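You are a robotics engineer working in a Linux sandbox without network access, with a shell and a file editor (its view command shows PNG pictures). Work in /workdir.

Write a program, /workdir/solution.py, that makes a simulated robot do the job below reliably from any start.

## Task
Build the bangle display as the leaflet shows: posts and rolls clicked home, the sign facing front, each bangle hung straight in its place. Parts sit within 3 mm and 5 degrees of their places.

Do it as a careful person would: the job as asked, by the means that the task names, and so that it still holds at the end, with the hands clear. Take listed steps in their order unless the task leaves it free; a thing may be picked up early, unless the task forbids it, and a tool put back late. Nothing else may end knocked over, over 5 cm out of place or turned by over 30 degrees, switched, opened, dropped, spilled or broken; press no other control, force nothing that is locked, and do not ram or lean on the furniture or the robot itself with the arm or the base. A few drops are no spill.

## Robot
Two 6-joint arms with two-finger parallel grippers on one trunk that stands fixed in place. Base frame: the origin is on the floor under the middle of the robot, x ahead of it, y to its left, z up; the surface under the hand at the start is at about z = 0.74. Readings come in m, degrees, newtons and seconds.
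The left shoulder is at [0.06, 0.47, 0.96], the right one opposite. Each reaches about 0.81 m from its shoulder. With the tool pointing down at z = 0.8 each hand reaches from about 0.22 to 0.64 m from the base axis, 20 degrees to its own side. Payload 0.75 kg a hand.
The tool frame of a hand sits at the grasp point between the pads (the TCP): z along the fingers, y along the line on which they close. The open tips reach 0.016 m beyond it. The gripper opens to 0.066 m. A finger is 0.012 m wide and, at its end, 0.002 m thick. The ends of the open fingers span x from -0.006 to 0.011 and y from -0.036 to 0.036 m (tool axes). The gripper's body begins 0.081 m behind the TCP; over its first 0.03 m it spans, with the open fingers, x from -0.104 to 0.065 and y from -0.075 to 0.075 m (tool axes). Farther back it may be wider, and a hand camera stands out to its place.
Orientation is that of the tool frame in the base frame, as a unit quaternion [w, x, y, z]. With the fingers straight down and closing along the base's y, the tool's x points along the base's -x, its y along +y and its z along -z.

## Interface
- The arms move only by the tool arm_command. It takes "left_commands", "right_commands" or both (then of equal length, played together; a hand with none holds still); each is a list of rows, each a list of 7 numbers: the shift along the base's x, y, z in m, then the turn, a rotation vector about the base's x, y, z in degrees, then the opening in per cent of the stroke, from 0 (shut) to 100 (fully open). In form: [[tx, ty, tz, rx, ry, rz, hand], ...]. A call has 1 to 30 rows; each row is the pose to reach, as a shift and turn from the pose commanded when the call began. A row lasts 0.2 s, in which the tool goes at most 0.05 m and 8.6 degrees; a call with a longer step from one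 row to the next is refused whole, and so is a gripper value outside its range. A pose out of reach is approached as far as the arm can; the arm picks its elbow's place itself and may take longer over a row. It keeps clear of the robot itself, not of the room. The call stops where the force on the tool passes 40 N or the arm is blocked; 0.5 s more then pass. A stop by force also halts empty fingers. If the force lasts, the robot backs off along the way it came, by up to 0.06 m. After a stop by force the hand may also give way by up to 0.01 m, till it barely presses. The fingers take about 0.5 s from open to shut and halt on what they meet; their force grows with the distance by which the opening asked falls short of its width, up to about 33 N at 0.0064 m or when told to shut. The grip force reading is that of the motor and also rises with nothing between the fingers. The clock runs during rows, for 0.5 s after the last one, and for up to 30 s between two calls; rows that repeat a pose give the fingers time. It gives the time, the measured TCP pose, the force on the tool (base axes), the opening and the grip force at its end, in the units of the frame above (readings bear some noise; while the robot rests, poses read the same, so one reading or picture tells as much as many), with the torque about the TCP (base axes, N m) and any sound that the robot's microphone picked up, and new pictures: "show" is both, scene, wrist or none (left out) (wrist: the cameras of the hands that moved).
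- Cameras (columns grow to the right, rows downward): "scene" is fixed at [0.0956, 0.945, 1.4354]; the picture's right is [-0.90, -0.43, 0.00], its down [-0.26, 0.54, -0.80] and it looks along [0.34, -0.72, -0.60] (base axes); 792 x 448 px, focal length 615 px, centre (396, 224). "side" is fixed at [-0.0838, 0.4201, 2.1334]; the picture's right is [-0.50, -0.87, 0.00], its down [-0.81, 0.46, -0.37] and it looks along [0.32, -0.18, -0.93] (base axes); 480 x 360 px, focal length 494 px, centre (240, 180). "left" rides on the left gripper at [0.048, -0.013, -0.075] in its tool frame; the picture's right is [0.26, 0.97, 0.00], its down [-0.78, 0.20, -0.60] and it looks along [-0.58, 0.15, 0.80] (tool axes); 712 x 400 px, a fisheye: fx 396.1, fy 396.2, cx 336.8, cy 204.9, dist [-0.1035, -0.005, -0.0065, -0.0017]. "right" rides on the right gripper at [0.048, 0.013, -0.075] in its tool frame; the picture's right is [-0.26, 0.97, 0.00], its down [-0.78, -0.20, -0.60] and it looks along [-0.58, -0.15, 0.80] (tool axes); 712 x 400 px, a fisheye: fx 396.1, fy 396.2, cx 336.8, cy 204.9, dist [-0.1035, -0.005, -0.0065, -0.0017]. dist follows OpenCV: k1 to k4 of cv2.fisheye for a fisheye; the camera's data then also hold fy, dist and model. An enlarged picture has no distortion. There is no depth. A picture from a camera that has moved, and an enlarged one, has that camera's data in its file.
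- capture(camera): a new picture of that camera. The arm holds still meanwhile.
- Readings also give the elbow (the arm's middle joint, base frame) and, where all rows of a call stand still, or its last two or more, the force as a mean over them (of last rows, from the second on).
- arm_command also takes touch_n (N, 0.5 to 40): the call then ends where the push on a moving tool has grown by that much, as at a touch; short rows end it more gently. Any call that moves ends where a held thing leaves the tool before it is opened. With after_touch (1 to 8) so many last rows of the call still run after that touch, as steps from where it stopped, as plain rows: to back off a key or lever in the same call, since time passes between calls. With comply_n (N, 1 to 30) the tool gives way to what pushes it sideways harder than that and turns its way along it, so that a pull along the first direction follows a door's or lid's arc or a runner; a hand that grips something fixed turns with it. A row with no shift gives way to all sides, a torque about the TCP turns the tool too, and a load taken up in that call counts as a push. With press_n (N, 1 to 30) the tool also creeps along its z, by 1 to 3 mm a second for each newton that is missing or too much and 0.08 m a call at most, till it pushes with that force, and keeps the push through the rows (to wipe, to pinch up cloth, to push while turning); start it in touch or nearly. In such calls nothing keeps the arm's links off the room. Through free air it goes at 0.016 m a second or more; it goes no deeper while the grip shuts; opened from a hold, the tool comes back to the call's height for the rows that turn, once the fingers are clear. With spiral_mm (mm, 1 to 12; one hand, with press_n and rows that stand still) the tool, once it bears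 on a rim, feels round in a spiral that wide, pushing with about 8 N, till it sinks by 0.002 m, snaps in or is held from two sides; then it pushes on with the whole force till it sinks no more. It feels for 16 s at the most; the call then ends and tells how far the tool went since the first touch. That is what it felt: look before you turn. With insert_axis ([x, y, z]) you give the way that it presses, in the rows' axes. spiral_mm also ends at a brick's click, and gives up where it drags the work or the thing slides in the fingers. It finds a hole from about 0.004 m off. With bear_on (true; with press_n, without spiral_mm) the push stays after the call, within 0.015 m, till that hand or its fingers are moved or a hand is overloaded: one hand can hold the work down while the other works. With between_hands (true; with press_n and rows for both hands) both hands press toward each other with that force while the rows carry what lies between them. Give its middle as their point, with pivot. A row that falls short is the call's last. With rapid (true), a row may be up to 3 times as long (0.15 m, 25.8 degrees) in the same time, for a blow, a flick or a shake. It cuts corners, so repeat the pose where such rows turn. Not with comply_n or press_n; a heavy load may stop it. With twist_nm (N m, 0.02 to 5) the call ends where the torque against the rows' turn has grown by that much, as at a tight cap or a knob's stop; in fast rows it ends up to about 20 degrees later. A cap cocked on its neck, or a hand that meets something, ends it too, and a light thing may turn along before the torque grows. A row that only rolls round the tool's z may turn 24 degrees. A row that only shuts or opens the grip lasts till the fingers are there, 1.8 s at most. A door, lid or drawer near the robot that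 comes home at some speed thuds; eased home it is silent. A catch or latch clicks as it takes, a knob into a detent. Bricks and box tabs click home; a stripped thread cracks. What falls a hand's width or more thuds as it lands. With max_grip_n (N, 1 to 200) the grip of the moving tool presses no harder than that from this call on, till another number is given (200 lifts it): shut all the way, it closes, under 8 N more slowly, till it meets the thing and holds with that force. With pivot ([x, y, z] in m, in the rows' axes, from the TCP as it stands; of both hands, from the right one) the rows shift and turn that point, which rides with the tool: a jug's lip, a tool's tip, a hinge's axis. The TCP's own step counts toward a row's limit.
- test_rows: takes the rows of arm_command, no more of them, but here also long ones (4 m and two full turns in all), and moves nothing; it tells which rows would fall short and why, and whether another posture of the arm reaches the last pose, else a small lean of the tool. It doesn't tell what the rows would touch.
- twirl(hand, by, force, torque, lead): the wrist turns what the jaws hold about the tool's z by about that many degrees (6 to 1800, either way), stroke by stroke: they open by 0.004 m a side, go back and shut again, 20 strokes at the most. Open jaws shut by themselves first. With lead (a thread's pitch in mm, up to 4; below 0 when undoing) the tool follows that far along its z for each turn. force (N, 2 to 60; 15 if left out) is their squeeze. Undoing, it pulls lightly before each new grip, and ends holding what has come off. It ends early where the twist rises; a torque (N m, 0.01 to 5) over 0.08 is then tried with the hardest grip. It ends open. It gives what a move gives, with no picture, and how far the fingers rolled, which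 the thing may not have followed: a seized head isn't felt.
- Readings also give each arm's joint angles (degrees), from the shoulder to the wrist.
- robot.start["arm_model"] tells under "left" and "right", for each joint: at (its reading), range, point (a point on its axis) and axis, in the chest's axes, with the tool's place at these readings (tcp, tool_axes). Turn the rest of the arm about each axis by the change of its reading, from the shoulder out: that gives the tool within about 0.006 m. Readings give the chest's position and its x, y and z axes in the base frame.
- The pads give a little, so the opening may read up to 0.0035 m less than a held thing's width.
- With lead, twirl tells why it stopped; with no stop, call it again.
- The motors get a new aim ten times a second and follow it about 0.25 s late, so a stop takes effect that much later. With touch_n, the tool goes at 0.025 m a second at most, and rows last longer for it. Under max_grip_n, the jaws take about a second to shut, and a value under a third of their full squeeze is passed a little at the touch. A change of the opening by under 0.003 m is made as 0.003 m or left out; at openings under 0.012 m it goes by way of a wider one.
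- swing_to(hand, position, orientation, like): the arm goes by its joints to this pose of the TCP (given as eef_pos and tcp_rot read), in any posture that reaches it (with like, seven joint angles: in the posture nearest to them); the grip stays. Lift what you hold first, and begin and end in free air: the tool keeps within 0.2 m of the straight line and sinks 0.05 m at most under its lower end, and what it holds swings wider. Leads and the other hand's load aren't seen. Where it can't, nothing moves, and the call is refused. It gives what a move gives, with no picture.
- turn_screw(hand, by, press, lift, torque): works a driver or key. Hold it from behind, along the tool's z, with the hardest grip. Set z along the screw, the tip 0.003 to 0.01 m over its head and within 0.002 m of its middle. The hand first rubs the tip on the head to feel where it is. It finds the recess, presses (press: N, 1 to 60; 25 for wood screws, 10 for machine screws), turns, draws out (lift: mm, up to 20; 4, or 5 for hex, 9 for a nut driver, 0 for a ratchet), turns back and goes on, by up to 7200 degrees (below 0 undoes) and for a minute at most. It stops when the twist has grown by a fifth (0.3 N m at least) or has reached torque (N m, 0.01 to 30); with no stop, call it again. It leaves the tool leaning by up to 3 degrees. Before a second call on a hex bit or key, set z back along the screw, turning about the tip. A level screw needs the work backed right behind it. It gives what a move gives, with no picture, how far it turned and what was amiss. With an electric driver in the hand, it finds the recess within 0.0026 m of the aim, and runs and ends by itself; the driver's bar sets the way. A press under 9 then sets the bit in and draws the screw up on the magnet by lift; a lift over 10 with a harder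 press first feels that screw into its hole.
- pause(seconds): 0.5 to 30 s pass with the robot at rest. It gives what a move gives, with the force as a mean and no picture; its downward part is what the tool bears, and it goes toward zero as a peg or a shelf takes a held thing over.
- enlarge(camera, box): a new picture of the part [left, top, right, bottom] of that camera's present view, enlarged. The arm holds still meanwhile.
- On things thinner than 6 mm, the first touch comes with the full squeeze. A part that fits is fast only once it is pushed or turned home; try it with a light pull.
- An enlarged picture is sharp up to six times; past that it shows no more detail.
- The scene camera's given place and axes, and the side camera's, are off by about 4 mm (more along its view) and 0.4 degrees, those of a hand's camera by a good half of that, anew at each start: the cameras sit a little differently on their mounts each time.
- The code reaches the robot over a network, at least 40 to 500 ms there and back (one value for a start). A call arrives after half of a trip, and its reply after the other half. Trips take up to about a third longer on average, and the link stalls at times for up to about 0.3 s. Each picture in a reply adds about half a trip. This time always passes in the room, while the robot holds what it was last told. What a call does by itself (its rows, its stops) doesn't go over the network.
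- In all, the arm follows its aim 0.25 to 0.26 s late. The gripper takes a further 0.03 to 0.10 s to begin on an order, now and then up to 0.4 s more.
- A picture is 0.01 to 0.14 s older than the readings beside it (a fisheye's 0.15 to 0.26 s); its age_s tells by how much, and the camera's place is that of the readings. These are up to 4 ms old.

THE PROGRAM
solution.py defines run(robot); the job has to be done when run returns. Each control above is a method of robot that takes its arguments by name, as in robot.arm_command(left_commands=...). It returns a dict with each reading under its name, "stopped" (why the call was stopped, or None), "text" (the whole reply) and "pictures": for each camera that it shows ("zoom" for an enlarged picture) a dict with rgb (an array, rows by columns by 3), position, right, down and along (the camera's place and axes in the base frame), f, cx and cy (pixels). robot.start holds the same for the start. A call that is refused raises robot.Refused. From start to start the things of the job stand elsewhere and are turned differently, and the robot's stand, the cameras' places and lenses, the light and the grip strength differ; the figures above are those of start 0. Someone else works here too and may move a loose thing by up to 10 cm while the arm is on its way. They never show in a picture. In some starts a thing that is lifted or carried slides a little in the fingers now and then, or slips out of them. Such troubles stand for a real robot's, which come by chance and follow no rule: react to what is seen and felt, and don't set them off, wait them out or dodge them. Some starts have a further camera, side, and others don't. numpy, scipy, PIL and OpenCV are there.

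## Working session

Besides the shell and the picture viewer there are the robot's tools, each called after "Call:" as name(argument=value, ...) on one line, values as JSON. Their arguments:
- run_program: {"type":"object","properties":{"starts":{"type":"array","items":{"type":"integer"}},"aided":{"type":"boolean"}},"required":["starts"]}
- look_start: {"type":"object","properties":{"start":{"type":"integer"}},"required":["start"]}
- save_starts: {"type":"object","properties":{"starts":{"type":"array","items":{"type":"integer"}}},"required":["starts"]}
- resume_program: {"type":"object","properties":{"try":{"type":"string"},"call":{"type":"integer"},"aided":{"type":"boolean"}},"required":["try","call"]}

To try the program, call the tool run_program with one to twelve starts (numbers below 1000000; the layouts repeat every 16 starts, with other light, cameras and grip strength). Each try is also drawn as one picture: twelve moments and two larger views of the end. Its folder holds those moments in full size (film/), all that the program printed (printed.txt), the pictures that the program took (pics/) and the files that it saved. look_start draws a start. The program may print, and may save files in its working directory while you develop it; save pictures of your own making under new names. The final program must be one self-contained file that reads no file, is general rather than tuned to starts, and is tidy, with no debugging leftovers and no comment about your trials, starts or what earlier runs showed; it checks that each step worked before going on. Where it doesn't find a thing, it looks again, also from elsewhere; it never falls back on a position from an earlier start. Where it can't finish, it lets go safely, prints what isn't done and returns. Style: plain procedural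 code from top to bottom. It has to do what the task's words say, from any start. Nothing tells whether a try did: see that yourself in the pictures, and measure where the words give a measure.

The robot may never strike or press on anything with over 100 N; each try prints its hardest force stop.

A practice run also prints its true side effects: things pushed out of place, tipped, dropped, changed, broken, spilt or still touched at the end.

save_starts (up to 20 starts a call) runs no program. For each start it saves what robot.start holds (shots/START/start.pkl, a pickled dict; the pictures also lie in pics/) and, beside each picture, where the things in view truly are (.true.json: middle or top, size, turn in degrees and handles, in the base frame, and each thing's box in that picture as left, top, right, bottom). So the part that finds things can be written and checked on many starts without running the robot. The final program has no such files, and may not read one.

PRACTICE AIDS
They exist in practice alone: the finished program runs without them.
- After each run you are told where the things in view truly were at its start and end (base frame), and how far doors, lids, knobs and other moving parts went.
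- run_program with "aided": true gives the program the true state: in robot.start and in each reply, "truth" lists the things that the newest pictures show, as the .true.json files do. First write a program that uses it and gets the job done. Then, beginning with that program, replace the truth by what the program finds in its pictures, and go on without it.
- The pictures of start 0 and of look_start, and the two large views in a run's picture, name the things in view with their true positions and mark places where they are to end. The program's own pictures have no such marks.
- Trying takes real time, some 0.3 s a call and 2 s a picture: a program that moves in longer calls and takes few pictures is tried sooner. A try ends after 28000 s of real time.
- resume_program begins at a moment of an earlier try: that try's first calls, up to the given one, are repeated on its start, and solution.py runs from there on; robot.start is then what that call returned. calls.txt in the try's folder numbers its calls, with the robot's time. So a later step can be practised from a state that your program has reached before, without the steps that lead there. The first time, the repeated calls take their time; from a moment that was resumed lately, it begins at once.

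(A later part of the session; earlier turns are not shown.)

View /tmp/a.png

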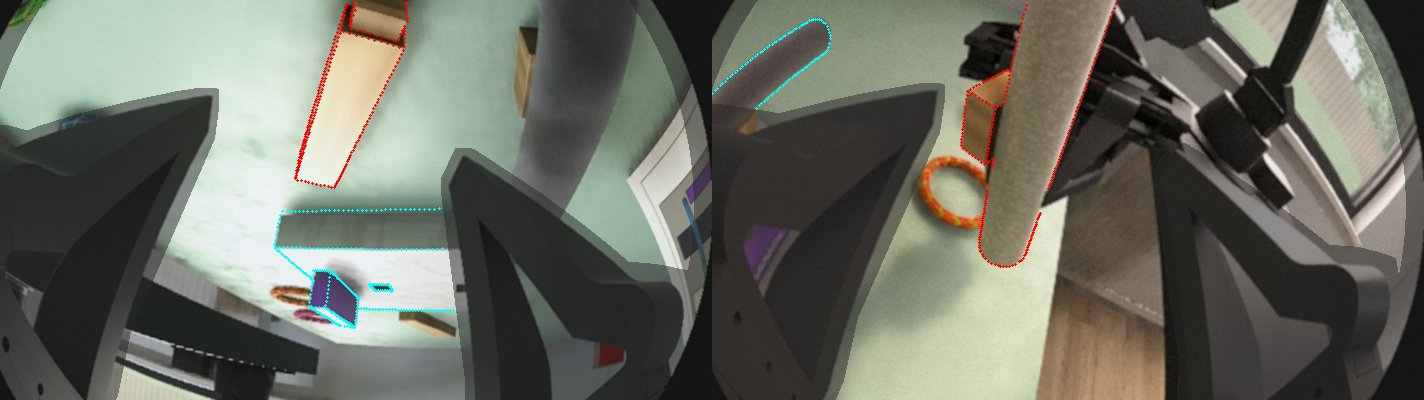

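```bash
cd /workdir && cp -r src dev/src_v5 && dev/clean && awk 'length>120{print "long", FNR}' solution.py; python3 - <<'EOF'
import ast,re
s=open('/workdir/solution.py').read(); t=ast.parse(s)
defs=[n.name for n in t.body if isinstance(n,(ast.FunctionDef,ast.ClassDef))]
names=[x.id for n in t.body if isinstance(n,ast.Assign) for tg in n.targets for x in ast.walk(tg) if isinstance(x,ast.Name)]
for d in defs+names:
    if len(re.findall(r'\b'+d+r'\b',s))<2: print('unused',d)
print('dups',[d for d in set(defs) if defs.count(d)>1])
EOF
grep -nE "truth|open\(|pickle|imwrite|DEV|start [0-9]|trial|earlier|TODO" solution.py; grep -n "print(" solution.py; grep -nE "#" solution.py | grep -v -- "-----" | cut -c1-170
```

```text
2071 solution.py
51f939a1bdf660c386b329569c85cdc9  solution.py
unused run
dups []
2015:            print(f"Setback: {setback}.")
2055:            print(f"Setback: {setback}.")
2069:            print(f"Setback: {setback}.")
2071:    print("Not done: " + ", ".join(undone) + "." if undone else "The display is built.")
209:# Parts are given as they stand in the display: x to the back, y to the left, z up.
223:# The leaflet's steps in order: each part, what carries it, and its seat on that.
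236:FITS = ["short post", "tall post", "black roll", "cream roll"]    # the parts that snap home
238:# The robot: a shut finger as slab levels, the rest of the hand, the arm's links and its stand.
246:CLUTTER = [box(330, 700, -700, 0, 0, 150)]    # the far corner, from the plinth, where other things are kept
247:WALL = [box(50, 500, -2000, 2000, 0, 2000)]    # what may stand beyond an edge of the table
266:WORKSPACE = np.array([(0.17, -0.65), (0.92, 0.65)])    # what the arms cover; it stands for the table till that is seen
268:ARM = {}       # for each hand: its posture, command, calibration and load
269:PLACES = {}    # the pose of each thing that has been found
270:BUILT = []     # the plinth and the parts that sit in their places
271:STATE = {}     # the cameras' data, the calibration's doubt, the table's corners, the part at hand, the snaps heard
480:# Ranges of greenness, warmth and lightness (logarithms), each taken against the table's.
497:# Wider ranges for the edges of things, where glare and the table's cast show.
739:TRAVEL = np.array([0.6, 0.6, 0.45, 0.2, 0.25, 0.15])    # metres moved for each radian of each joint
1011:    plinth = SHAPES["plinth"], moved(PLACES["plinth"], -0.0025 * Z * (not placing))    # its top counts like the table's
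1330:AKIN = [{"cream", "marble"}, {"cream", "black"}, {"wood", "orange"}, {"purple", "pink"}]    # colours easily mixed up
1401:    if name == "leaflet":    # it faces the robot
1403:    if name in STEPS:        # parts are laid out round the plinth
1713:    enough = 0.5 if other["held"] and kind_of(name) == "bangle" else 0.75    # a plait's outline tells its depth poorly
1984:    if name in FITS:    # a fit that is home has play only about its upright
```

Call:
run_program(starts=[208,209,210,211,212,213,214,215,216,217,218,219])

```text
start 208: the program ran to its end; ended at 1409 s after 466 calls; force stops 0; side effects: none; picture: runs/024_start208/film.png
truly, at the start (base frame, m): orange bangle middle [0.265, 0.007, 0.745], turned 99.0 degrees; blue bangle middle [0.255, 0.292, 0.745], turned -97.0 degrees; pink bangle middle [0.258, -0.113, 0.745], turned -111.0 degrees; green bangle middle [0.364, 0.432, 0.745], turned -5.0 degrees; name sign middle [0.359, 0.268, 0.76], turned -97.0 degrees; short post middle [0.41, 0.314, 0.747], turned -178.0 degrees; black roll middle [0.478, 0.43, 0.753], turned 100.0 degrees; tall post middle [0.394, -0.105, 0.748], turned -25.0 degrees; cream roll middle [0.52, -0.08, 0.759], turned -85.0 degrees; marble plinth middle [0.455, 0.15, 0.752], turned -90.0 degrees; leaflet middle [0.669, 0.408, 0.873], turned -91.0 degrees
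truly, at the end (base frame, m): orange bangle middle [0.435, 0.197, 0.849], turned -180.0 degrees; blue bangle middle [0.435, 0.102, 0.849], turned 180.0 degrees; pink bangle middle [0.5, 0.197, 0.924], turned 0.0 degrees; green bangle middle [0.501, 0.102, 0.924], turned 177.0 degrees; name sign middle [0.401, 0.15, 0.77], turned -90.0 degrees; short post middle [0.435, 0.15, 0.8], turned 90.0 degrees; black roll middle [0.435, 0.15, 0.859], turned 90.0 degrees; tall post middle [0.5, 0.15, 0.838], turned 91.0 degrees; cream roll middle [0.5, 0.15, 0.934], turned -90.0 degrees; leaflet middle [0.669, 0.408, 0.873], turned -91.0 degrees; marble plinth middle [0.455, 0.15, 0.752], turned -90.0 degrees
The display is built.

start 209: the program ran to its end; ended at 1525 s after 507 calls; force stops 0; side effects: none; picture: runs/024_start209/film.png
truly, at the start (base frame, m): orange bangle middle [0.293, -0.127, 0.745], turned -86.0 degrees; blue bangle middle [0.306, 0.202, 0.745], turned 17.0 degrees; pink bangle middle [0.32, -0.276, 0.745], turned -110.0 degrees; green bangle middle [0.342, 0.374, 0.745], turned -115.0 degrees; name sign middle [0.315, 0.077, 0.76], turned 74.0 degrees; short post middle [0.427, 0.206, 0.747], turned 155.0 degrees; black roll middle [0.579, 0.266, 0.753], turned 58.0 degrees; tall post middle [0.447, -0.179, 0.748], turned -27.0 degrees; cream roll middle [0.612, -0.147, 0.759], turned -84.0 degrees; marble plinth middle [0.505, 0.05, 0.752], turned -90.0 degrees
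truly, at the end (base frame, m): orange bangle middle [0.485, 0.098, 0.849], turned 0.0 degrees; blue bangle middle [0.484, 0.004, 0.849], turned 0.0 degrees; pink bangle middle [0.55, 0.096, 0.925], turned -180.0 degrees; green bangle middle [0.549, 0.003, 0.925], turned 179.0 degrees; name sign middle [0.451, 0.05, 0.77], turned -90.0 degrees; short post middle [0.485, 0.051, 0.8], turned 90.0 degrees; black roll middle [0.485, 0.051, 0.859], turned 90.0 degrees; tall post middle [0.55, 0.05, 0.838], turned -90.0 degrees; cream roll middle [0.55, 0.05, 0.934], turned -90.0 degrees
The display is built.

start 210: the program ran to its end; ended at 1488 s after 484 calls; force stops 0; side effects: none; picture: runs/024_start210/film.png
truly, at the start (base frame, m): orange bangle middle [0.389, -0.129, 0.745], turned -79.0 degrees; blue bangle middle [0.407, 0.114, 0.745], turned -147.0 degrees; pink bangle middle [0.389, -0.278, 0.745], turned -94.0 degrees; green bangle middle [0.371, 0.26, 0.745], turned -82.0 degrees; name sign middle [0.41, -0.001, 0.76], turned -89.0 degrees; short post middle [0.515, 0.238, 0.747], turned 171.0 degrees; black roll middle [0.644, 0.195, 0.753], turned -104.0 degrees; tall post middle [0.479, -0.266, 0.748], turned 1.0 degrees; cream roll middle [0.608, -0.194, 0.759], turned -68.0 degrees; marble plinth middle [0.555, 0.0, 0.752], turned -90.0 degrees
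truly, at the end (base frame, m): orange bangle middle [0.534, 0.047, 0.849], turned -1.0 degrees; blue bangle middle [0.535, -0.047, 0.85], turned 180.0 degrees; pink bangle middle [0.6, 0.047, 0.924], turned 180.0 degrees; green bangle middle [0.599, -0.047, 0.925], turned -1.0 degrees; name sign middle [0.501, 0.001, 0.77], turned -91.0 degrees; short post middle [0.535, 0.001, 0.8], turned 90.0 degrees; black roll middle [0.535, 0.001, 0.859], turned 90.0 degrees; tall post middle [0.6, 0.0, 0.838], turned 90.0 degrees; cream roll middle [0.6, 0.0, 0.934], turned -91.0 degrees
The display is built.

start 211: the program ran to its end; ended at 1522 s after 514 calls; force stops 0; side effects: none; picture: runs/024_start211/film.png
truly, at the start (base frame, m): orange bangle middle [0.299, -0.16, 0.745], turned -83.0 degrees; blue bangle middle [0.26, 0.15, 0.745], turned -94.0 degrees; pink bangle middle [0.394, -0.364, 0.745], turned -116.0 degrees; green bangle middle [0.396, 0.38, 0.745], turned -167.0 degrees; name sign middle [0.314, 0.007, 0.76], turned -28.0 degrees; short post middle [0.388, 0.205, 0.747], turned 179.0 degrees; black roll middle [0.477, 0.217, 0.759], turned -119.0 degrees; tall post middle [0.481, -0.235, 0.748], turned 0.0 degrees; cream roll middle [0.545, -0.193, 0.759], turned -77.0 degrees; marble plinth middle [0.455, 0.0, 0.752], turned -90.0 degrees; leaflet middle [0.723, 0.246, 0.873], turned -104.0 degrees
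truly, at the end (base frame, m): orange bangle middle [0.435, 0.047, 0.849], turned 0.0 degrees; blue bangle middle [0.434, -0.046, 0.85], turned 180.0 degrees; pink bangle middle [0.499, 0.047, 0.924], turned 0.0 degrees; green bangle middle [0.5, -0.046, 0.925], turned 0.0 degrees; name sign middle [0.401, 0.0, 0.77], turned -90.0 degrees; short post middle [0.435, 0.0, 0.8], turned 90.0 degrees; black roll middle [0.435, 0.0, 0.859], turned 89.0 degrees; tall post middle [0.5, 0.0, 0.838], turned 90.0 degrees; cream roll middle [0.5, 0.0, 0.934], turned -90.0 degrees
The display is built.

start 212: the program ran to its end; ended at 1421 s after 459 calls; force stops 0; side effects: none; picture: runs/024_start212/film.png
truly, at the start (base frame, m): orange bangle middle [0.356, -0.118, 0.745], turned -97.0 degrees; blue bangle middle [0.306, 0.189, 0.745], turned -103.0 degrees; pink bangle middle [0.346, -0.232, 0.745], turned -150.0 degrees; green bangle middle [0.319, 0.302, 0.745], turned -108.0 degrees; name sign middle [0.34, 0.002, 0.76], turned -97.0 degrees; short post middle [0.408, 0.127, 0.747], turned 178.0 degrees; black roll middle [0.536, 0.238, 0.759], turned -100.0 degrees; tall post middle [0.485, -0.214, 0.748], turned 22.0 degrees; cream roll middle [0.564, -0.181, 0.759], turned -86.0 degrees; marble plinth middle [0.505, 0.05, 0.752], turned -90.0 degrees; leaflet middle [0.701, 0.278, 0.873], turned -93.0 degrees
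truly, at the end (base frame, m): orange bangle middle [0.485, 0.097, 0.85], turned 0.0 degrees; blue bangle middle [0.484, 0.003, 0.849], turned 0.0 degrees; pink bangle middle [0.55, 0.098, 0.925], turned 1.0 degrees; green bangle middle [0.55, 0.004, 0.925], turned 0.0 degrees; name sign middle [0.451, 0.05, 0.77], turned -90.0 degrees; short post middle [0.485, 0.05, 0.8], turned 90.0 degrees; black roll middle [0.485, 0.05, 0.859], turned -91.0 degrees; tall post middle [0.55, 0.05, 0.838], turned -91.0 degrees; cream roll middle [0.55, 0.05, 0.934], turned -90.0 degrees; leaflet middle [0.701, 0.278, 0.873], turned -93.0 degrees
The display is built.

start 213: the program ran to its end; ended at 1357 s after 477 calls; force stops 0; side effects: none; picture: runs/024_start213/film.png
truly, at the start (base frame, m): orange bangle middle [0.308, -0.033, 0.745], turned 161.0 degrees; blue bangle middle [0.277, 0.195, 0.745], turned 133.0 degrees; pink bangle middle [0.317, -0.301, 0.745], turned -75.0 degrees; green bangle middle [0.356, 0.345, 0.745], turned -69.0 degrees; name sign middle [0.293, 0.099, 0.76], turned 160.0 degrees; short post middle [0.512, 0.204, 0.747], turned 148.0 degrees; black roll middle [0.441, 0.279, 0.759], turned -90.0 degrees; tall post middle [0.425, -0.169, 0.748], turned -16.0 degrees; cream roll middle [0.564, -0.139, 0.759], turned -104.0 degrees; marble plinth middle [0.455, 0.05, 0.752], turned -90.0 degrees
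truly, at the end (base frame, m): orange bangle middle [0.434, 0.098, 0.849], turned 179.0 degrees; blue bangle middle [0.435, 0.003, 0.849], turned 0.0 degrees; pink bangle middle [0.5, 0.096, 0.924], turned 180.0 degrees; green bangle middle [0.499, 0.003, 0.925], turned -1.0 degrees; name sign middle [0.401, 0.051, 0.77], turned -90.0 degrees; short post middle [0.435, 0.051, 0.8], turned 90.0 degrees; black roll middle [0.435, 0.051, 0.859], turned -90.0 degrees; tall post middle [0.5, 0.05, 0.838], turned 90.0 degrees; cream roll middle [0.5, 0.05, 0.934], turned -91.0 degrees; leaflet middle [0.697, 0.309, 0.873], turned -79.0 degrees
The display is built.

start 214: the program ran to its end; ended at 1435 s after 480 calls; force stops 0; side effects: none; picture: runs/024_start214/film.png
truly, at the start (base frame, m): orange bangle middle [0.313, -0.138, 0.745], turned -6.0 degrees; blue bangle middle [0.304, 0.172, 0.745], turned -67.0 degrees; pink bangle middle [0.287, -0.27, 0.745], turned -93.0 degrees; green bangle middle [0.354, 0.32, 0.745], turned -145.0 degrees; name sign middle [0.307, 0.006, 0.76], turned 172.0 degrees; short post middle [0.454, 0.184, 0.747], turned 151.0 degrees; black roll middle [0.529, 0.196, 0.759], turned -92.0 degrees; tall post middle [0.456, -0.278, 0.748], turned 18.0 degrees; cream roll middle [0.542, -0.245, 0.759], turned -97.0 degrees; marble plinth middle [0.455, 0.0, 0.752], turned -90.0 degrees
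truly, at the end (base frame, m): orange bangle middle [0.435, 0.047, 0.85], turned 1.0 degrees; blue bangle middle [0.435, -0.048, 0.849], turned 180.0 degrees; pink bangle middle [0.5, 0.046, 0.924], turned 0.0 degrees; green bangle middle [0.5, -0.047, 0.924], turned 0.0 degrees; name sign middle [0.401, 0.0, 0.77], turned -90.0 degrees; short post middle [0.435, 0.0, 0.8], turned 91.0 degrees; black roll middle [0.435, 0.0, 0.859], turned -90.0 degrees; tall post middle [0.5, 0.0, 0.838], turned 90.0 degrees; cream roll middle [0.5, 0.0, 0.934], turned -90.0 degrees
The display is built.

start 215: the program ran to its end; ended at 1474 s after 478 calls; force stops 0; side effects: none; picture: runs/024_start215/film.png
truly, at the start (base frame, m): orange bangle middle [0.416, -0.141, 0.745], turned -114.0 degrees; blue bangle middle [0.379, 0.166, 0.745], turned -118.0 degrees; pink bangle middle [0.415, -0.251, 0.745], turned -175.0 degrees; green bangle middle [0.379, 0.286, 0.745], turned -108.0 degrees; name sign middle [0.378, 0.045, 0.76], turned 137.0 degrees; short post middle [0.478, 0.216, 0.747], turned 176.0 degrees; black roll middle [0.673, 0.172, 0.759], turned -75.0 degrees; tall post middle [0.542, -0.247, 0.748], turned 9.0 degrees; cream roll middle [0.668, -0.234, 0.759], turned -105.0 degrees; marble plinth middle [0.555, 0.0, 0.752], turned -90.0 degrees
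truly, at the end (base frame, m): orange bangle middle [0.535, 0.048, 0.849], turned 0.0 degrees; blue bangle middle [0.535, -0.046, 0.85], turned 180.0 degrees; pink bangle middle [0.6, 0.047, 0.925], turned 1.0 degrees; green bangle middle [0.6, -0.047, 0.925], turned 0.0 degrees; name sign middle [0.501, 0.0, 0.77], turned -91.0 degrees; short post middle [0.535, 0.0, 0.8], turned 90.0 degrees; black roll middle [0.535, 0.0, 0.859], turned -90.0 degrees; tall post middle [0.6, 0.0, 0.838], turned 90.0 degrees; cream roll middle [0.6, 0.0, 0.934], turned -90.0 degrees
The display is built.

start 216: the program ran to its end; ended at 1343 s after 464 calls; force stops 0; side effects: none; picture: runs/024_start216/film.png
truly, at the start (base frame, m): orange bangle middle [0.397, -0.23, 0.745], turned -86.0 degrees; blue bangle middle [0.333, 0.158, 0.745], turned -88.0 degrees; pink bangle middle [0.282, -0.171, 0.745], turned -116.0 degrees; green bangle middle [0.374, 0.328, 0.745], turned 176.0 degrees; name sign middle [0.322, 0.077, 0.76], turned -28.0 degrees; short post middle [0.408, 0.216, 0.747], turned -178.0 degrees; black roll middle [0.504, 0.25, 0.753], turned -115.0 degrees; tall post middle [0.511, -0.222, 0.748], turned -8.0 degrees; cream roll middle [0.583, -0.187, 0.759], turned -93.0 degrees; marble plinth middle [0.455, 0.0, 0.752], turned -90.0 degrees
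truly, at the end (base frame, m): orange bangle middle [0.435, 0.047, 0.85], turned -1.0 degrees; blue bangle middle [0.435, -0.046, 0.849], turned 180.0 degrees; pink bangle middle [0.5, 0.047, 0.925], turned 0.0 degrees; green bangle middle [0.5, -0.047, 0.924], turned -1.0 degrees; name sign middle [0.401, 0.0, 0.77], turned -90.0 degrees; short post middle [0.435, 0.001, 0.8], turned 90.0 degrees; black roll middle [0.435, 0.001, 0.859], turned 90.0 degrees; tall post middle [0.5, 0.0, 0.838], turned 89.0 degrees; cream roll middle [0.5, 0.0, 0.934], turned -90.0 degrees
The display is built.

start 217: the program ran to its end; ended at 1546 s after 494 calls; force stops 0; side effects: none; picture: runs/024_start217/film.png
truly, at the start (base frame, m): orange bangle middle [0.301, -0.055, 0.745], turned 85.0 degrees; blue bangle middle [0.304, 0.244, 0.745], turned -91.0 degrees; pink bangle middle [0.379, -0.166, 0.745], turned -60.0 degrees; green bangle middle [0.41, 0.417, 0.745], turned 95.0 degrees; name sign middle [0.374, 0.038, 0.76], turned 165.0 degrees; short post middle [0.422, 0.22, 0.747], turned -169.0 degrees; black roll middle [0.592, 0.255, 0.759], turned -78.0 degrees; tall post middle [0.48, -0.202, 0.748], turned 11.0 degrees; cream roll middle [0.63, -0.191, 0.759], turned -55.0 degrees; marble plinth middle [0.505, 0.05, 0.752], turned -90.0 degrees
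truly, at the end (base frame, m): orange bangle middle [0.484, 0.096, 0.849], turned -179.0 degrees; blue bangle middle [0.485, 0.003, 0.849], turned -180.0 degrees; pink bangle middle [0.55, 0.098, 0.925], turned 1.0 degrees; green bangle middle [0.55, 0.002, 0.925], turned 0.0 degrees; name sign middle [0.45, 0.049, 0.77], turned -90.0 degrees; short post middle [0.484, 0.049, 0.8], turned 90.0 degrees; black roll middle [0.484, 0.049, 0.859], turned -90.0 degrees; tall post middle [0.549, 0.05, 0.838], turned -89.0 degrees; cream roll middle [0.549, 0.05, 0.934], turned -90.0 degrees
The display is built.

start 218: the program ran to its end; ended at 1366 s after 464 calls; force stops 0; side effects: none; picture: runs/024_start218/film.png
truly, at the start (base frame, m): orange bangle middle [0.27, -0.102, 0.745], turned -79.0 degrees; blue bangle middle [0.279, 0.151, 0.745], turned 154.0 degrees; pink bangle middle [0.287, -0.268, 0.745], turned -90.0 degrees; green bangle middle [0.294, 0.272, 0.745], turned -58.0 degrees; name sign middle [0.292, -0.018, 0.76], turned -23.0 degrees; short post middle [0.392, 0.281, 0.747], turned -174.0 degrees; black roll middle [0.477, 0.257, 0.759], turned -97.0 degrees; tall post middle [0.414, -0.182, 0.748], turned 33.0 degrees; cream roll middle [0.564, -0.161, 0.759], turned -116.0 degrees; marble plinth middle [0.455, 0.05, 0.752], turned -90.0 degrees
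truly, at the end (base frame, m): orange bangle middle [0.435, 0.097, 0.849], turned 0.0 degrees; blue bangle middle [0.435, 0.003, 0.849], turned 0.0 degrees; pink bangle middle [0.5, 0.097, 0.924], turned -180.0 degrees; green bangle middle [0.5, 0.003, 0.924], turned 0.0 degrees; name sign middle [0.401, 0.05, 0.77], turned -90.0 degrees; short post middle [0.435, 0.05, 0.8], turned 90.0 degrees; black roll middle [0.435, 0.05, 0.859], turned -90.0 degrees; tall post middle [0.5, 0.05, 0.838], turned 90.0 degrees; cream roll middle [0.5, 0.05, 0.934], turned -90.0 degrees; leaflet middle [0.652, 0.417, 0.873], turned -94.0 degrees
The display is built.

start 219: the program ran to its end; ended at 1606 s after 523 calls; force stops 0; side effects: none; picture: runs/024_start219/film.png
truly, at the start (base frame, m): orange bangle middle [0.429, -0.092, 0.745], turned 60.0 degrees; blue bangle middle [0.43, 0.182, 0.745], turned -93.0 degrees; pink bangle middle [0.438, -0.24, 0.745], turned -92.0 degrees; green bangle middle [0.482, 0.401, 0.745], turned 156.0 degrees; name sign middle [0.444, 0.083, 0.76], turned -75.0 degrees; short post middle [0.537, 0.207, 0.747], turned 165.0 degrees; black roll middle [0.712, 0.241, 0.759], turned -104.0 degrees; tall post middle [0.523, -0.196, 0.748], turned -6.0 degrees; cream roll middle [0.685, -0.151, 0.759], turned -96.0 degrees; marble plinth middle [0.605, 0.05, 0.752], turned -90.0 degrees
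truly, at the end (base frame, m): orange bangle middle [0.585, 0.097, 0.849], turned 180.0 degrees; blue bangle middle [0.585, 0.003, 0.849], turned -180.0 degrees; pink bangle middle [0.65, 0.098, 0.925], turned 0.0 degrees; green bangle middle [0.65, 0.003, 0.925], turned -1.0 degrees; name sign middle [0.551, 0.05, 0.77], turned -90.0 degrees; short post middle [0.585, 0.05, 0.8], turned 90.0 degrees; black roll middle [0.585, 0.05, 0.859], turned -90.0 degrees; tall post middle [0.65, 0.05, 0.838], turned -90.0 degrees; cream roll middle [0.65, 0.05, 0.934], turned -90.0 degrees
The display is built.
```

View /workdir/runs/024_start213/film.png

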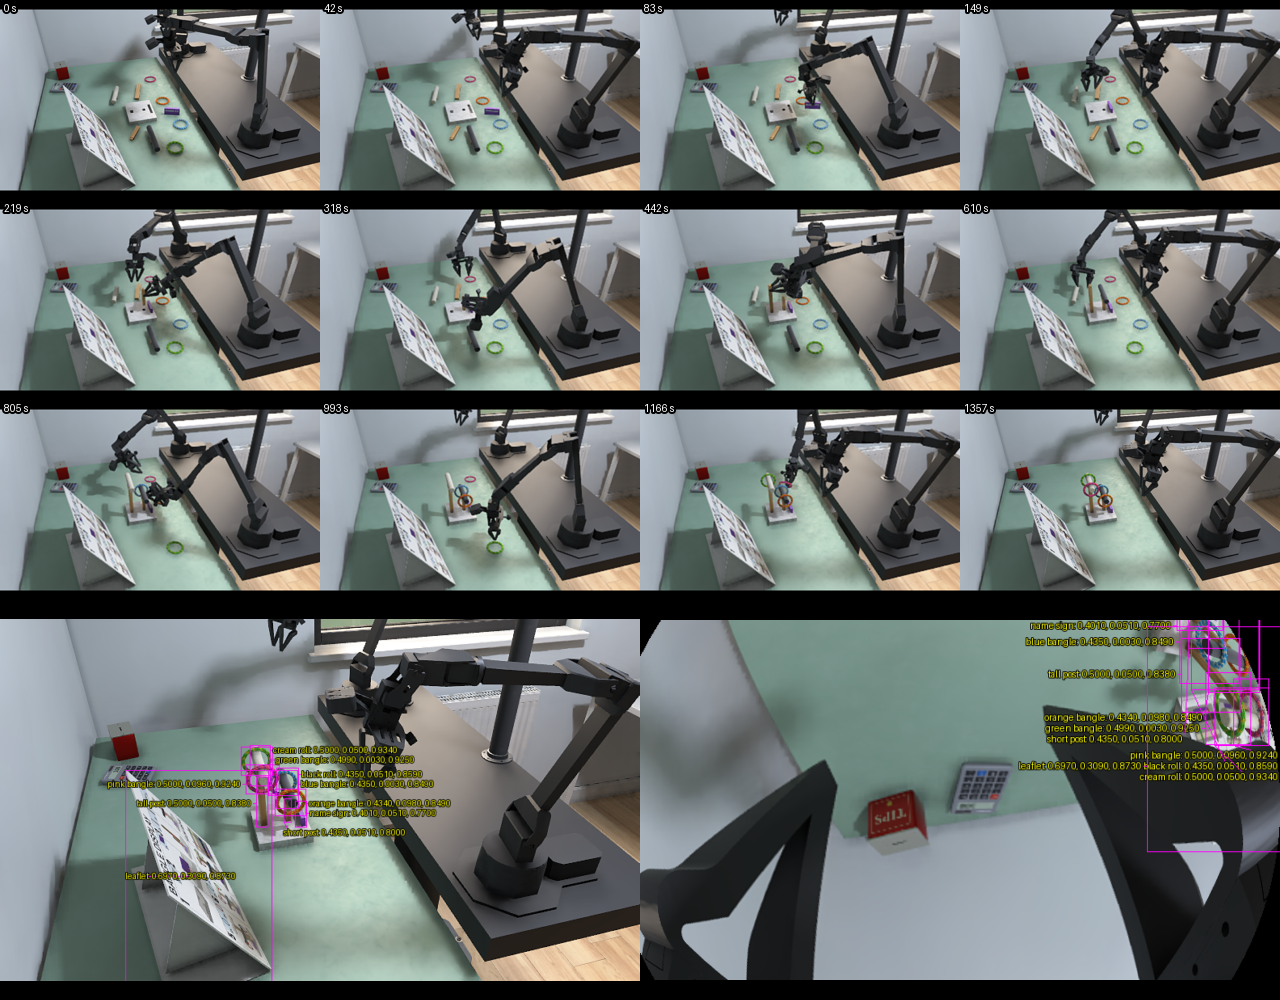

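Call:
run_program(starts=[220,221,222,223,224,225,226,227,228,229,230,231])

```text
start 220: the program ran to its end; ended at 1621 s after 571 calls; force stops 0; side effects: none; picture: runs/025_start220/film.png
truly, at the start (base frame, m): orange bangle middle [0.4, -0.119, 0.745], turned -91.0 degrees; blue bangle middle [0.432, 0.201, 0.745], turned -71.0 degrees; pink bangle middle [0.437, -0.234, 0.745], turned -69.0 degrees; green bangle middle [0.549, 0.4, 0.745], turned 36.0 degrees; name sign middle [0.406, 0.004, 0.76], turned 54.0 degrees; short post middle [0.566, 0.267, 0.747], turned -150.0 degrees; black roll middle [0.676, 0.301, 0.759], turned -94.0 degrees; tall post middle [0.529, -0.204, 0.748], turned 8.0 degrees; cream roll middle [0.633, -0.194, 0.759], turned -122.0 degrees; marble plinth middle [0.605, 0.05, 0.752], turned -90.0 degrees
truly, at the end (base frame, m): orange bangle middle [0.584, 0.098, 0.85], turned 0.0 degrees; blue bangle middle [0.584, 0.004, 0.849], turned 179.0 degrees; pink bangle middle [0.65, 0.098, 0.925], turned 0.0 degrees; green bangle middle [0.649, 0.003, 0.924], turned 179.0 degrees; name sign middle [0.55, 0.051, 0.77], turned -90.0 degrees; short post middle [0.584, 0.051, 0.8], turned 90.0 degrees; black roll middle [0.584, 0.051, 0.859], turned -90.0 degrees; tall post middle [0.649, 0.05, 0.838], turned -90.0 degrees; cream roll middle [0.649, 0.05, 0.934], turned -91.0 degrees
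Setback: the cream roll is not where it was.
The display is built.

start 221: the program ran to its end; ended at 1680 s after 540 calls; force stops 0; side effects: none; picture: runs/025_start221/film.png
truly, at the start (base frame, m): orange bangle middle [0.367, -0.129, 0.745], turned -96.0 degrees; blue bangle middle [0.308, 0.198, 0.745], turned -104.0 degrees; pink bangle middle [0.309, -0.25, 0.745], turned -68.0 degrees; green bangle middle [0.42, 0.404, 0.745], turned -110.0 degrees; name sign middle [0.321, 0.087, 0.76], turned 151.0 degrees; short post middle [0.436, 0.248, 0.747], turned 169.0 degrees; black roll middle [0.521, 0.253, 0.753], turned 110.0 degrees; tall post middle [0.482, -0.217, 0.748], turned 4.0 degrees; cream roll middle [0.633, -0.11, 0.759], turned -109.0 degrees; marble plinth middle [0.505, 0.05, 0.752], turned -90.0 degrees
truly, at the end (base frame, m): orange bangle middle [0.485, 0.097, 0.849], turned -2.0 degrees; blue bangle middle [0.485, 0.003, 0.849], turned 180.0 degrees; pink bangle middle [0.55, 0.097, 0.924], turned -180.0 degrees; green bangle middle [0.55, 0.004, 0.925], turned 180.0 degrees; name sign middle [0.451, 0.05, 0.77], turned -90.0 degrees; short post middle [0.485, 0.05, 0.8], turned 90.0 degrees; black roll middle [0.485, 0.05, 0.859], turned 90.0 degrees; tall post middle [0.55, 0.05, 0.838], turned -90.0 degrees; cream roll middle [0.55, 0.05, 0.934], turned -90.0 degrees
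Setback: the black roll is not where it was.
The display is built.

start 222: the program ran to its end; ended at 1614 s after 523 calls; force stops 0; side effects: none; picture: runs/025_start222/film.png
truly, at the start (base frame, m): orange bangle middle [0.397, -0.158, 0.745], turned -157.0 degrees; blue bangle middle [0.469, 0.167, 0.745], turned 57.0 degrees; pink bangle middle [0.397, -0.287, 0.745], turned -97.0 degrees; green bangle middle [0.433, 0.341, 0.745], turned -83.0 degrees; name sign middle [0.399, 0.052, 0.76], turned -173.0 degrees; short post middle [0.558, 0.232, 0.747], turned 175.0 degrees; black roll middle [0.634, 0.23, 0.759], turned -88.0 degrees; tall post middle [0.491, -0.269, 0.748], turned 1.0 degrees; cream roll middle [0.616, -0.264, 0.753], turned 110.0 degrees; marble plinth middle [0.555, 0.0, 0.752], turned -90.0 degrees
truly, at the end (base frame, m): orange bangle middle [0.535, 0.048, 0.849], turned -180.0 degrees; blue bangle middle [0.535, -0.048, 0.85], turned 0.0 degrees; pink bangle middle [0.599, 0.048, 0.925], turned 1.0 degrees; green bangle middle [0.6, -0.047, 0.924], turned -180.0 degrees; name sign middle [0.501, 0.0, 0.77], turned -90.0 degrees; short post middle [0.535, 0.0, 0.8], turned 90.0 degrees; black roll middle [0.535, 0.0, 0.859], turned -90.0 degrees; tall post middle [0.6, 0.0, 0.838], turned 91.0 degrees; cream roll middle [0.6, 0.0, 0.934], turned -90.0 degrees
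The display is built.

start 223: the program ran to its end; ended at 1542 s after 491 calls; force stops 0; side effects: none; picture: runs/025_start223/film.png
truly, at the start (base frame, m): orange bangle middle [0.272, -0.083, 0.745], turned -100.0 degrees; blue bangle middle [0.312, 0.126, 0.745], turned -107.0 degrees; pink bangle middle [0.278, -0.249, 0.745], turned 154.0 degrees; green bangle middle [0.372, 0.413, 0.745], turned -37.0 degrees; name sign middle [0.262, 0.019, 0.76], turned -93.0 degrees; short post middle [0.378, 0.242, 0.747], turned -148.0 degrees; black roll middle [0.568, 0.243, 0.759], turned -112.0 degrees; tall post middle [0.395, -0.183, 0.748], turned 6.0 degrees; cream roll middle [0.459, -0.172, 0.759], turned -94.0 degrees; marble plinth middle [0.455, 0.05, 0.752], turned -90.0 degrees
truly, at the end (base frame, m): orange bangle middle [0.434, 0.098, 0.849], turned 0.0 degrees; blue bangle middle [0.434, 0.004, 0.85], turned 179.0 degrees; pink bangle middle [0.5, 0.098, 0.924], turned 1.0 degrees; green bangle middle [0.499, 0.003, 0.924], turned -1.0 degrees; name sign middle [0.4, 0.051, 0.77], turned -91.0 degrees; short post middle [0.434, 0.051, 0.8], turned 90.0 degrees; black roll middle [0.434, 0.051, 0.859], turned -90.0 degrees; tall post middle [0.499, 0.05, 0.838], turned -90.0 degrees; cream roll middle [0.499, 0.05, 0.934], turned -90.0 degrees
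The display is built.

start 224: the program ran to its end; ended at 1534 s after 498 calls; force stops 0; side effects: none; picture: runs/025_start224/film.png
truly, at the start (base frame, m): orange bangle middle [0.265, 0.007, 0.745], turned 99.0 degrees; blue bangle middle [0.255, 0.292, 0.745], turned -97.0 degrees; pink bangle middle [0.258, -0.113, 0.745], turned -111.0 degrees; green bangle middle [0.365, 0.432, 0.745], turned -5.0 degrees; name sign middle [0.359, 0.268, 0.76], turned -97.0 degrees; short post middle [0.41, 0.314, 0.747], turned -178.0 degrees; black roll middle [0.478, 0.43, 0.753], turned 100.0 degrees; tall post middle [0.394, -0.105, 0.748], turned -25.0 degrees; cream roll middle [0.52, -0.08, 0.759], turned -85.0 degrees; marble plinth middle [0.455, 0.15, 0.752], turned -90.0 degrees; leaflet middle [0.669, 0.408, 0.873], turned -91.0 degrees
truly, at the end (base frame, m): orange bangle middle [0.435, 0.197, 0.849], turned 180.0 degrees; blue bangle middle [0.435, 0.103, 0.849], turned 4.0 degrees; pink bangle middle [0.5, 0.197, 0.925], turned -1.0 degrees; green bangle middle [0.5, 0.103, 0.924], turned 180.0 degrees; name sign middle [0.401, 0.15, 0.77], turned -90.0 degrees; short post middle [0.435, 0.15, 0.8], turned 90.0 degrees; black roll middle [0.435, 0.15, 0.859], turned 90.0 degrees; tall post middle [0.5, 0.15, 0.838], turned 89.0 degrees; cream roll middle [0.5, 0.15, 0.934], turned -90.0 degrees; leaflet middle [0.669, 0.408, 0.873], turned -91.0 degrees; marble plinth middle [0.455, 0.15, 0.752], turned -90.0 degrees
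The display is built.

start 225: the program ran to its end; ended at 1728 s after 541 calls; force stops 0; side effects: none; picture: runs/025_start225/film.png
truly, at the start (base frame, m): orange bangle middle [0.293, -0.127, 0.745], turned -86.0 degrees; blue bangle middle [0.306, 0.202, 0.745], turned 17.0 degrees; pink bangle middle [0.32, -0.276, 0.745], turned -110.0 degrees; green bangle middle [0.341, 0.374, 0.745], turned -115.0 degrees; name sign middle [0.315, 0.077, 0.76], turned 74.0 degrees; short post middle [0.427, 0.206, 0.747], turned 155.0 degrees; black roll middle [0.579, 0.267, 0.753], turned 58.0 degrees; tall post middle [0.447, -0.179, 0.748], turned -27.0 degrees; cream roll middle [0.612, -0.147, 0.759], turned -84.0 degrees; marble plinth middle [0.505, 0.05, 0.752], turned -90.0 degrees
truly, at the end (base frame, m): orange bangle middle [0.485, 0.097, 0.85], turned 0.0 degrees; blue bangle middle [0.485, 0.003, 0.849], turned 0.0 degrees; pink bangle middle [0.55, 0.097, 0.924], turned -177.0 degrees; green bangle middle [0.55, 0.003, 0.924], turned 180.0 degrees; name sign middle [0.451, 0.05, 0.77], turned -90.0 degrees; short post middle [0.485, 0.05, 0.8], turned 90.0 degrees; black roll middle [0.485, 0.05, 0.859], turned 90.0 degrees; tall post middle [0.55, 0.05, 0.838], turned -90.0 degrees; cream roll middle [0.55, 0.05, 0.934], turned -90.0 degrees
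The display is built.

start 226: the program ran to its end; ended at 1652 s after 528 calls; force stops 0; side effects: none; picture: runs/025_start226/film.png
truly, at the start (base frame, m): orange bangle middle [0.389, -0.129, 0.745], turned -79.0 degrees; blue bangle middle [0.407, 0.114, 0.745], turned -147.0 degrees; pink bangle middle [0.389, -0.278, 0.745], turned -94.0 degrees; green bangle middle [0.371, 0.26, 0.745], turned -82.0 degrees; name sign middle [0.41, -0.001, 0.76], turned -89.0 degrees; short post middle [0.515, 0.238, 0.747], turned 171.0 degrees; black roll middle [0.644, 0.195, 0.753], turned -104.0 degrees; tall post middle [0.479, -0.266, 0.748], turned 1.0 degrees; cream roll middle [0.608, -0.194, 0.759], turned -68.0 degrees; marble plinth middle [0.555, 0.0, 0.752], turned -90.0 degrees
truly, at the end (base frame, m): orange bangle middle [0.535, 0.049, 0.849], turned 0.0 degrees; blue bangle middle [0.534, -0.047, 0.85], turned 180.0 degrees; pink bangle middle [0.6, 0.047, 0.925], turned 0.0 degrees; green bangle middle [0.599, -0.047, 0.924], turned 178.0 degrees; name sign middle [0.501, 0.001, 0.77], turned -90.0 degrees; short post middle [0.534, 0.001, 0.8], turned 90.0 degrees; black roll middle [0.534, 0.001, 0.859], turned -90.0 degrees; tall post middle [0.599, 0.0, 0.838], turned 89.0 degrees; cream roll middle [0.599, 0.0, 0.934], turned -90.0 degrees
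The display is built.

start 227: the program ran to its end; ended at 1511 s after 499 calls; force stops 0; side effects: none; picture: runs/025_start227/film.png
truly, at the start (base frame, m): orange bangle middle [0.299, -0.16, 0.745], turned -83.0 degrees; blue bangle middle [0.26, 0.15, 0.745], turned -94.0 degrees; pink bangle middle [0.394, -0.364, 0.745], turned -116.0 degrees; green bangle middle [0.396, 0.38, 0.745], turned -167.0 degrees; name sign middle [0.314, 0.007, 0.76], turned -28.0 degrees; short post middle [0.388, 0.205, 0.747], turned 179.0 degrees; black roll middle [0.477, 0.217, 0.759], turned -119.0 degrees; tall post middle [0.481, -0.235, 0.748], turned 0.0 degrees; cream roll middle [0.545, -0.193, 0.759], turned -77.0 degrees; marble plinth middle [0.455, 0.0, 0.752], turned -90.0 degrees
truly, at the end (base frame, m): orange bangle middle [0.435, 0.047, 0.849], turned 0.0 degrees; blue bangle middle [0.435, -0.046, 0.85], turned 179.0 degrees; pink bangle middle [0.5, 0.048, 0.925], turned 0.0 degrees; green bangle middle [0.5, -0.046, 0.924], turned 0.0 degrees; name sign middle [0.401, 0.0, 0.77], turned -90.0 degrees; short post middle [0.435, 0.001, 0.8], turned 90.0 degrees; black roll middle [0.435, 0.001, 0.859], turned -90.0 degrees; tall post middle [0.5, 0.0, 0.838], turned 90.0 degrees; cream roll middle [0.5, 0.0, 0.934], turned -90.0 degrees
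The display is built.

start 228: the program ran to its end; ended at 1534 s after 496 calls; force stops 0; side effects: none; picture: runs/025_start228/film.png
truly, at the start (base frame, m): orange bangle middle [0.356, -0.118, 0.745], turned -97.0 degrees; blue bangle middle [0.306, 0.189, 0.745], turned -103.0 degrees; pink bangle middle [0.346, -0.232, 0.745], turned -150.0 degrees; green bangle middle [0.319, 0.302, 0.745], turned -108.0 degrees; name sign middle [0.34, 0.002, 0.76], turned -97.0 degrees; short post middle [0.408, 0.127, 0.747], turned 178.0 degrees; black roll middle [0.536, 0.238, 0.759], turned -100.0 degrees; tall post middle [0.485, -0.214, 0.748], turned 22.0 degrees; cream roll middle [0.564, -0.182, 0.759], turned -86.0 degrees; marble plinth middle [0.505, 0.05, 0.752], turned -90.0 degrees; leaflet middle [0.701, 0.277, 0.873], turned -93.0 degrees
truly, at the end (base frame, m): orange bangle middle [0.485, 0.098, 0.85], turned 1.0 degrees; blue bangle middle [0.485, 0.004, 0.849], turned -180.0 degrees; pink bangle middle [0.549, 0.096, 0.925], turned -180.0 degrees; green bangle middle [0.55, 0.003, 0.925], turned -1.0 degrees; name sign middle [0.451, 0.05, 0.77], turned -90.0 degrees; short post middle [0.485, 0.05, 0.8], turned 90.0 degrees; black roll middle [0.485, 0.05, 0.859], turned -90.0 degrees; tall post middle [0.55, 0.05, 0.838], turned -91.0 degrees; cream roll middle [0.55, 0.05, 0.934], turned -90.0 degrees; leaflet middle [0.701, 0.277, 0.873], turned -93.0 degrees
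The display is built.

start 229: the program ran to its end; ended at 1392 s after 464 calls; force stops 0; side effects: none; picture: runs/025_start229/film.png
truly, at the start (base frame, m): orange bangle middle [0.308, -0.033, 0.745], turned 161.0 degrees; blue bangle middle [0.277, 0.195, 0.745], turned 133.0 degrees; pink bangle middle [0.317, -0.301, 0.745], turned -75.0 degrees; green bangle middle [0.356, 0.345, 0.745], turned -69.0 degrees; name sign middle [0.293, 0.099, 0.76], turned 160.0 degrees; short post middle [0.512, 0.204, 0.747], turned 148.0 degrees; black roll middle [0.441, 0.279, 0.759], turned -90.0 degrees; tall post middle [0.425, -0.169, 0.748], turned -16.0 degrees; cream roll middle [0.564, -0.139, 0.759], turned -104.0 degrees; marble plinth middle [0.455, 0.05, 0.752], turned -90.0 degrees
truly, at the end (base frame, m): orange bangle middle [0.435, 0.098, 0.849], turned -180.0 degrees; blue bangle middle [0.435, 0.003, 0.849], turned 0.0 degrees; pink bangle middle [0.5, 0.097, 0.924], turned -180.0 degrees; green bangle middle [0.499, 0.002, 0.924], turned 179.0 degrees; name sign middle [0.401, 0.05, 0.77], turned -90.0 degrees; short post middle [0.435, 0.05, 0.8], turned 90.0 degrees; black roll middle [0.435, 0.05, 0.859], turned -90.0 degrees; tall post middle [0.5, 0.05, 0.838], turned 90.0 degrees; cream roll middle [0.5, 0.05, 0.934], turned -90.0 degrees; leaflet middle [0.697, 0.309, 0.873], turned -79.0 degrees
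The display is built.

start 230: the program ran to its end; ended at 1489 s after 476 calls; force stops 0; side effects: none; picture: runs/025_start230/film.png
truly, at the start (base frame, m): orange bangle middle [0.313, -0.138, 0.745], turned -6.0 degrees; blue bangle middle [0.304, 0.172, 0.745], turned -67.0 degrees; pink bangle middle [0.287, -0.27, 0.745], turned -93.0 degrees; green bangle middle [0.354, 0.32, 0.745], turned -145.0 degrees; name sign middle [0.307, 0.006, 0.76], turned 172.0 degrees; short post middle [0.454, 0.184, 0.747], turned 151.0 degrees; black roll middle [0.529, 0.196, 0.759], turned -92.0 degrees; tall post middle [0.456, -0.278, 0.748], turned 18.0 degrees; cream roll middle [0.542, -0.245, 0.759], turned -97.0 degrees; marble plinth middle [0.455, 0.0, 0.752], turned -90.0 degrees
truly, at the end (base frame, m): orange bangle middle [0.435, 0.047, 0.849], turned 0.0 degrees; blue bangle middle [0.435, -0.047, 0.85], turned 180.0 degrees; pink bangle middle [0.5, 0.048, 0.924], turned 0.0 degrees; green bangle middle [0.5, -0.046, 0.925], turned 0.0 degrees; name sign middle [0.401, 0.0, 0.77], turned -90.0 degrees; short post middle [0.435, 0.0, 0.8], turned 90.0 degrees; black roll middle [0.435, 0.0, 0.859], turned -90.0 degrees; tall post middle [0.5, 0.0, 0.838], turned 90.0 degrees; cream roll middle [0.5, 0.0, 0.934], turned -90.0 degrees
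The display is built.

start 231: the program ran to its end; ended at 1513 s after 499 calls; force stops 0; side effects: none; picture: runs/025_start231/film.png
truly, at the start (base frame, m): orange bangle middle [0.416, -0.141, 0.745], turned -114.0 degrees; blue bangle middle [0.379, 0.166, 0.745], turned -118.0 degrees; pink bangle middle [0.415, -0.251, 0.745], turned -175.0 degrees; green bangle middle [0.379, 0.286, 0.745], turned -108.0 degrees; name sign middle [0.378, 0.045, 0.76], turned 137.0 degrees; short post middle [0.478, 0.216, 0.747], turned 176.0 degrees; black roll middle [0.673, 0.172, 0.759], turned -75.0 degrees; tall post middle [0.542, -0.246, 0.748], turned 9.0 degrees; cream roll middle [0.668, -0.233, 0.759], turned -105.0 degrees; marble plinth middle [0.555, 0.0, 0.752], turned -90.0 degrees
truly, at the end (base frame, m): orange bangle middle [0.535, 0.048, 0.849], turned 0.0 degrees; blue bangle middle [0.534, -0.046, 0.85], turned -180.0 degrees; pink bangle middle [0.6, 0.047, 0.924], turned 0.0 degrees; green bangle middle [0.599, -0.046, 0.924], turned -1.0 degrees; name sign middle [0.501, 0.001, 0.77], turned -90.0 degrees; short post middle [0.534, 0.001, 0.8], turned 90.0 degrees; black roll middle [0.534, 0.001, 0.859], turned -90.0 degrees; tall post middle [0.599, 0.001, 0.838], turned 89.0 degrees; cream roll middle [0.599, 0.001, 0.934], turned -90.0 degrees
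The display is built.
```

```bash
cd /workdir && md5sum solution.py && ls runs/025_start220 && head -5 runs/025_start220/calls.txt | cut -c1-200; cat runs/02[45]_*/printed.txt | sort | uniq -c; grep -il "thud\|slip\|stopped" runs/02[45]_*/calls.txt; for s in 220 221; do ls runs/025_start$s/pics | grep png | tr '\n' ' '; echo; done
```

```text
51f939a1bdf660c386b329569c85cdc9  solution.py
calls.txt
film
film.png
pics
printed.txt
solution.py
1 6.7 s arm_command
2 7.5 s swing_to
3 13.1 s arm_command
4 13.9 s swing_to
5 17.9 s arm_command
      1 Setback: the black roll is not where it was.
      1 Setback: the cream roll is not where it was.
     24 The display is built.
000_left.png 000_right.png 000_scene.png 000_side.png 008_left.png 011_left.png 013_left.png 016_left.png 020_right.png 023_right.png 025_right.png 028_right.png 031_zoom.png 033_right.png 051_zoom.png 058_left.png 074_zoom.png 077_zoom.png 082_zoom.png 085_zoom.png 099_zoom.png 102_zoom.png 105_zoom.png 111_left.png 125_zoom.png 128_zoom.png 133_zoom.png 136_zoom.png 155_zoom.png 157_zoom.png 159_zoom.png 163_right.png 174_left.png 194_zoom.png 198_zoom.png 203_zoom.png 206_zoom.png 229_zoom.png 231_zoom.png 234_zoom.png 237_zoom.png 240_zoom.png 241_left.png 244_zoom.png 247_zoom.png 252_left.png 264_zoom.png 268_zoom.png 271_zoom.png 275_zoom.png 302_zoom.png 305_zoom.png 307_zoom.png 310_right.png 315_left.png 317_left.png 319_left.png 321_left.png 324_right.png 326_right.png 328_right.png 330_right.png 332_zoom.png 335_right.png 344_left.png 360_zoom.png 363_zoom.png 367_zoom.png 369_zoom.png 387_zoom.png 390_zoom.png 392_zoom.png 396_left.png 407_right.png 423_zoom.png 426_zoom.png 430_zoom.png 432_zoom.png 443_zoom.png 445_zoom.png 448_zoom.png 453_left.png 467_zoom.png 469_zoom.png 473_zoom.png 475_zoom.png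 486_zoom.png 488_zoom.png 490_zoom.png 495_left.png 506_right.png 523_zoom.png 525_zoom.png 529_zoom.png 531_zoom.png 535_zoom.png 537_zoom.png 548_zoom.png 550_zoom.png 553_zoom.png 556_right.png 566_left.png 582_zoom.png 584_zoom.png 587_zoom.png 589_zoom.png 595_zoom.png 597_zoom.png 609_zoom.png 611_zoom.png 613_zoom.png 615_zoom.png 617_zoom.png 619_zoom.png 621_zoom.png 623_zoom.png 626_zoom.png 628_zoom.png 
000_left.png 000_right.png 000_scene.png 000_side.png 009_left.png 011_left.png 014_left.png 017_left.png 021_right.png 023_right.png 026_right.png 028_right.png 031_zoom.png 038_left.png 056_zoom.png 060_zoom.png 064_zoom.png 068_zoom.png 084_zoom.png 086_zoom.png 089_zoom.png 094_left.png 107_zoom.png 109_zoom.png 112_zoom.png 114_zoom.png 116_zoom.png 119_zoom.png 138_zoom.png 142_zoom.png 144_zoom.png 149_right.png 159_left.png 178_zoom.png 182_zoom.png 187_zoom.png 191_zoom.png 215_zoom.png 217_zoom.png 219_zoom.png 225_left.png 228_left.png 230_left.png 232_left.png 234_left.png 238_right.png 240_right.png 242_right.png 244_right.png 246_zoom.png 250_left.png 267_zoom.png 269_zoom.png 274_zoom.png 277_zoom.png 298_zoom.png 301_zoom.png 304_zoom.png 307_right.png 320_zoom.png 322_zoom.png 324_zoom.png 326_zoom.png 344_zoom.png 347_zoom.png 349_zoom.png 351_zoom.png 354_left.png 367_zoom.png 369_zoom.png 373_zoom.png 375_zoom.png 380_zoom.png 382_zoom.png 399_zoom.png 402_zoom.png 404_zoom.png 409_left.png 421_zoom.png 423_zoom.png 429_zoom.png 432_zoom.png 434_zoom.png 436_zoom.png 438_zoom.png 441_zoom.png 444_zoom.png 454_zoom.png 456_zoom.png 458_zoom.png 464_left.png 477_right.png 494_zoom.png 497_zoom.png 501_zoom.png 503_zoom.png 513_zoom.png 515_zoom.png 517_zoom.png 520_right.png 532_left.png 549_zoom.png 551_zoom.png 555_zoom.png 559_zoom.png 564_zoom.png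 566_zoom.png 576_zoom.png 578_zoom.png 580_zoom.png 582_zoom.png 586_zoom.png 588_zoom.png 590_zoom.png 592_zoom.png 594_zoom.png 596_zoom.png 
```

```bash
cd /workdir && python3 - <<'EOF'
import cv2,numpy as np
def im(p):
    i=cv2.imread(p); return cv2.resize(i,(int(i.shape[1]*330/i.shape[0]),330))
rows=[np.hstack([im(f'runs/025_start{s}/pics/{n}.png') for n in ns]) for s,ns in ((220,['307_zoom','310_right','332_zoom','335_right']),(221,['219_zoom','225_left','246_zoom','250_left']))]
w=min(r.shape[1] for r in rows); cv2.imwrite('/tmp/a.png',np.vstack([r[:,:w] for r in rows]))
EOF
```

```text
(no output)
```

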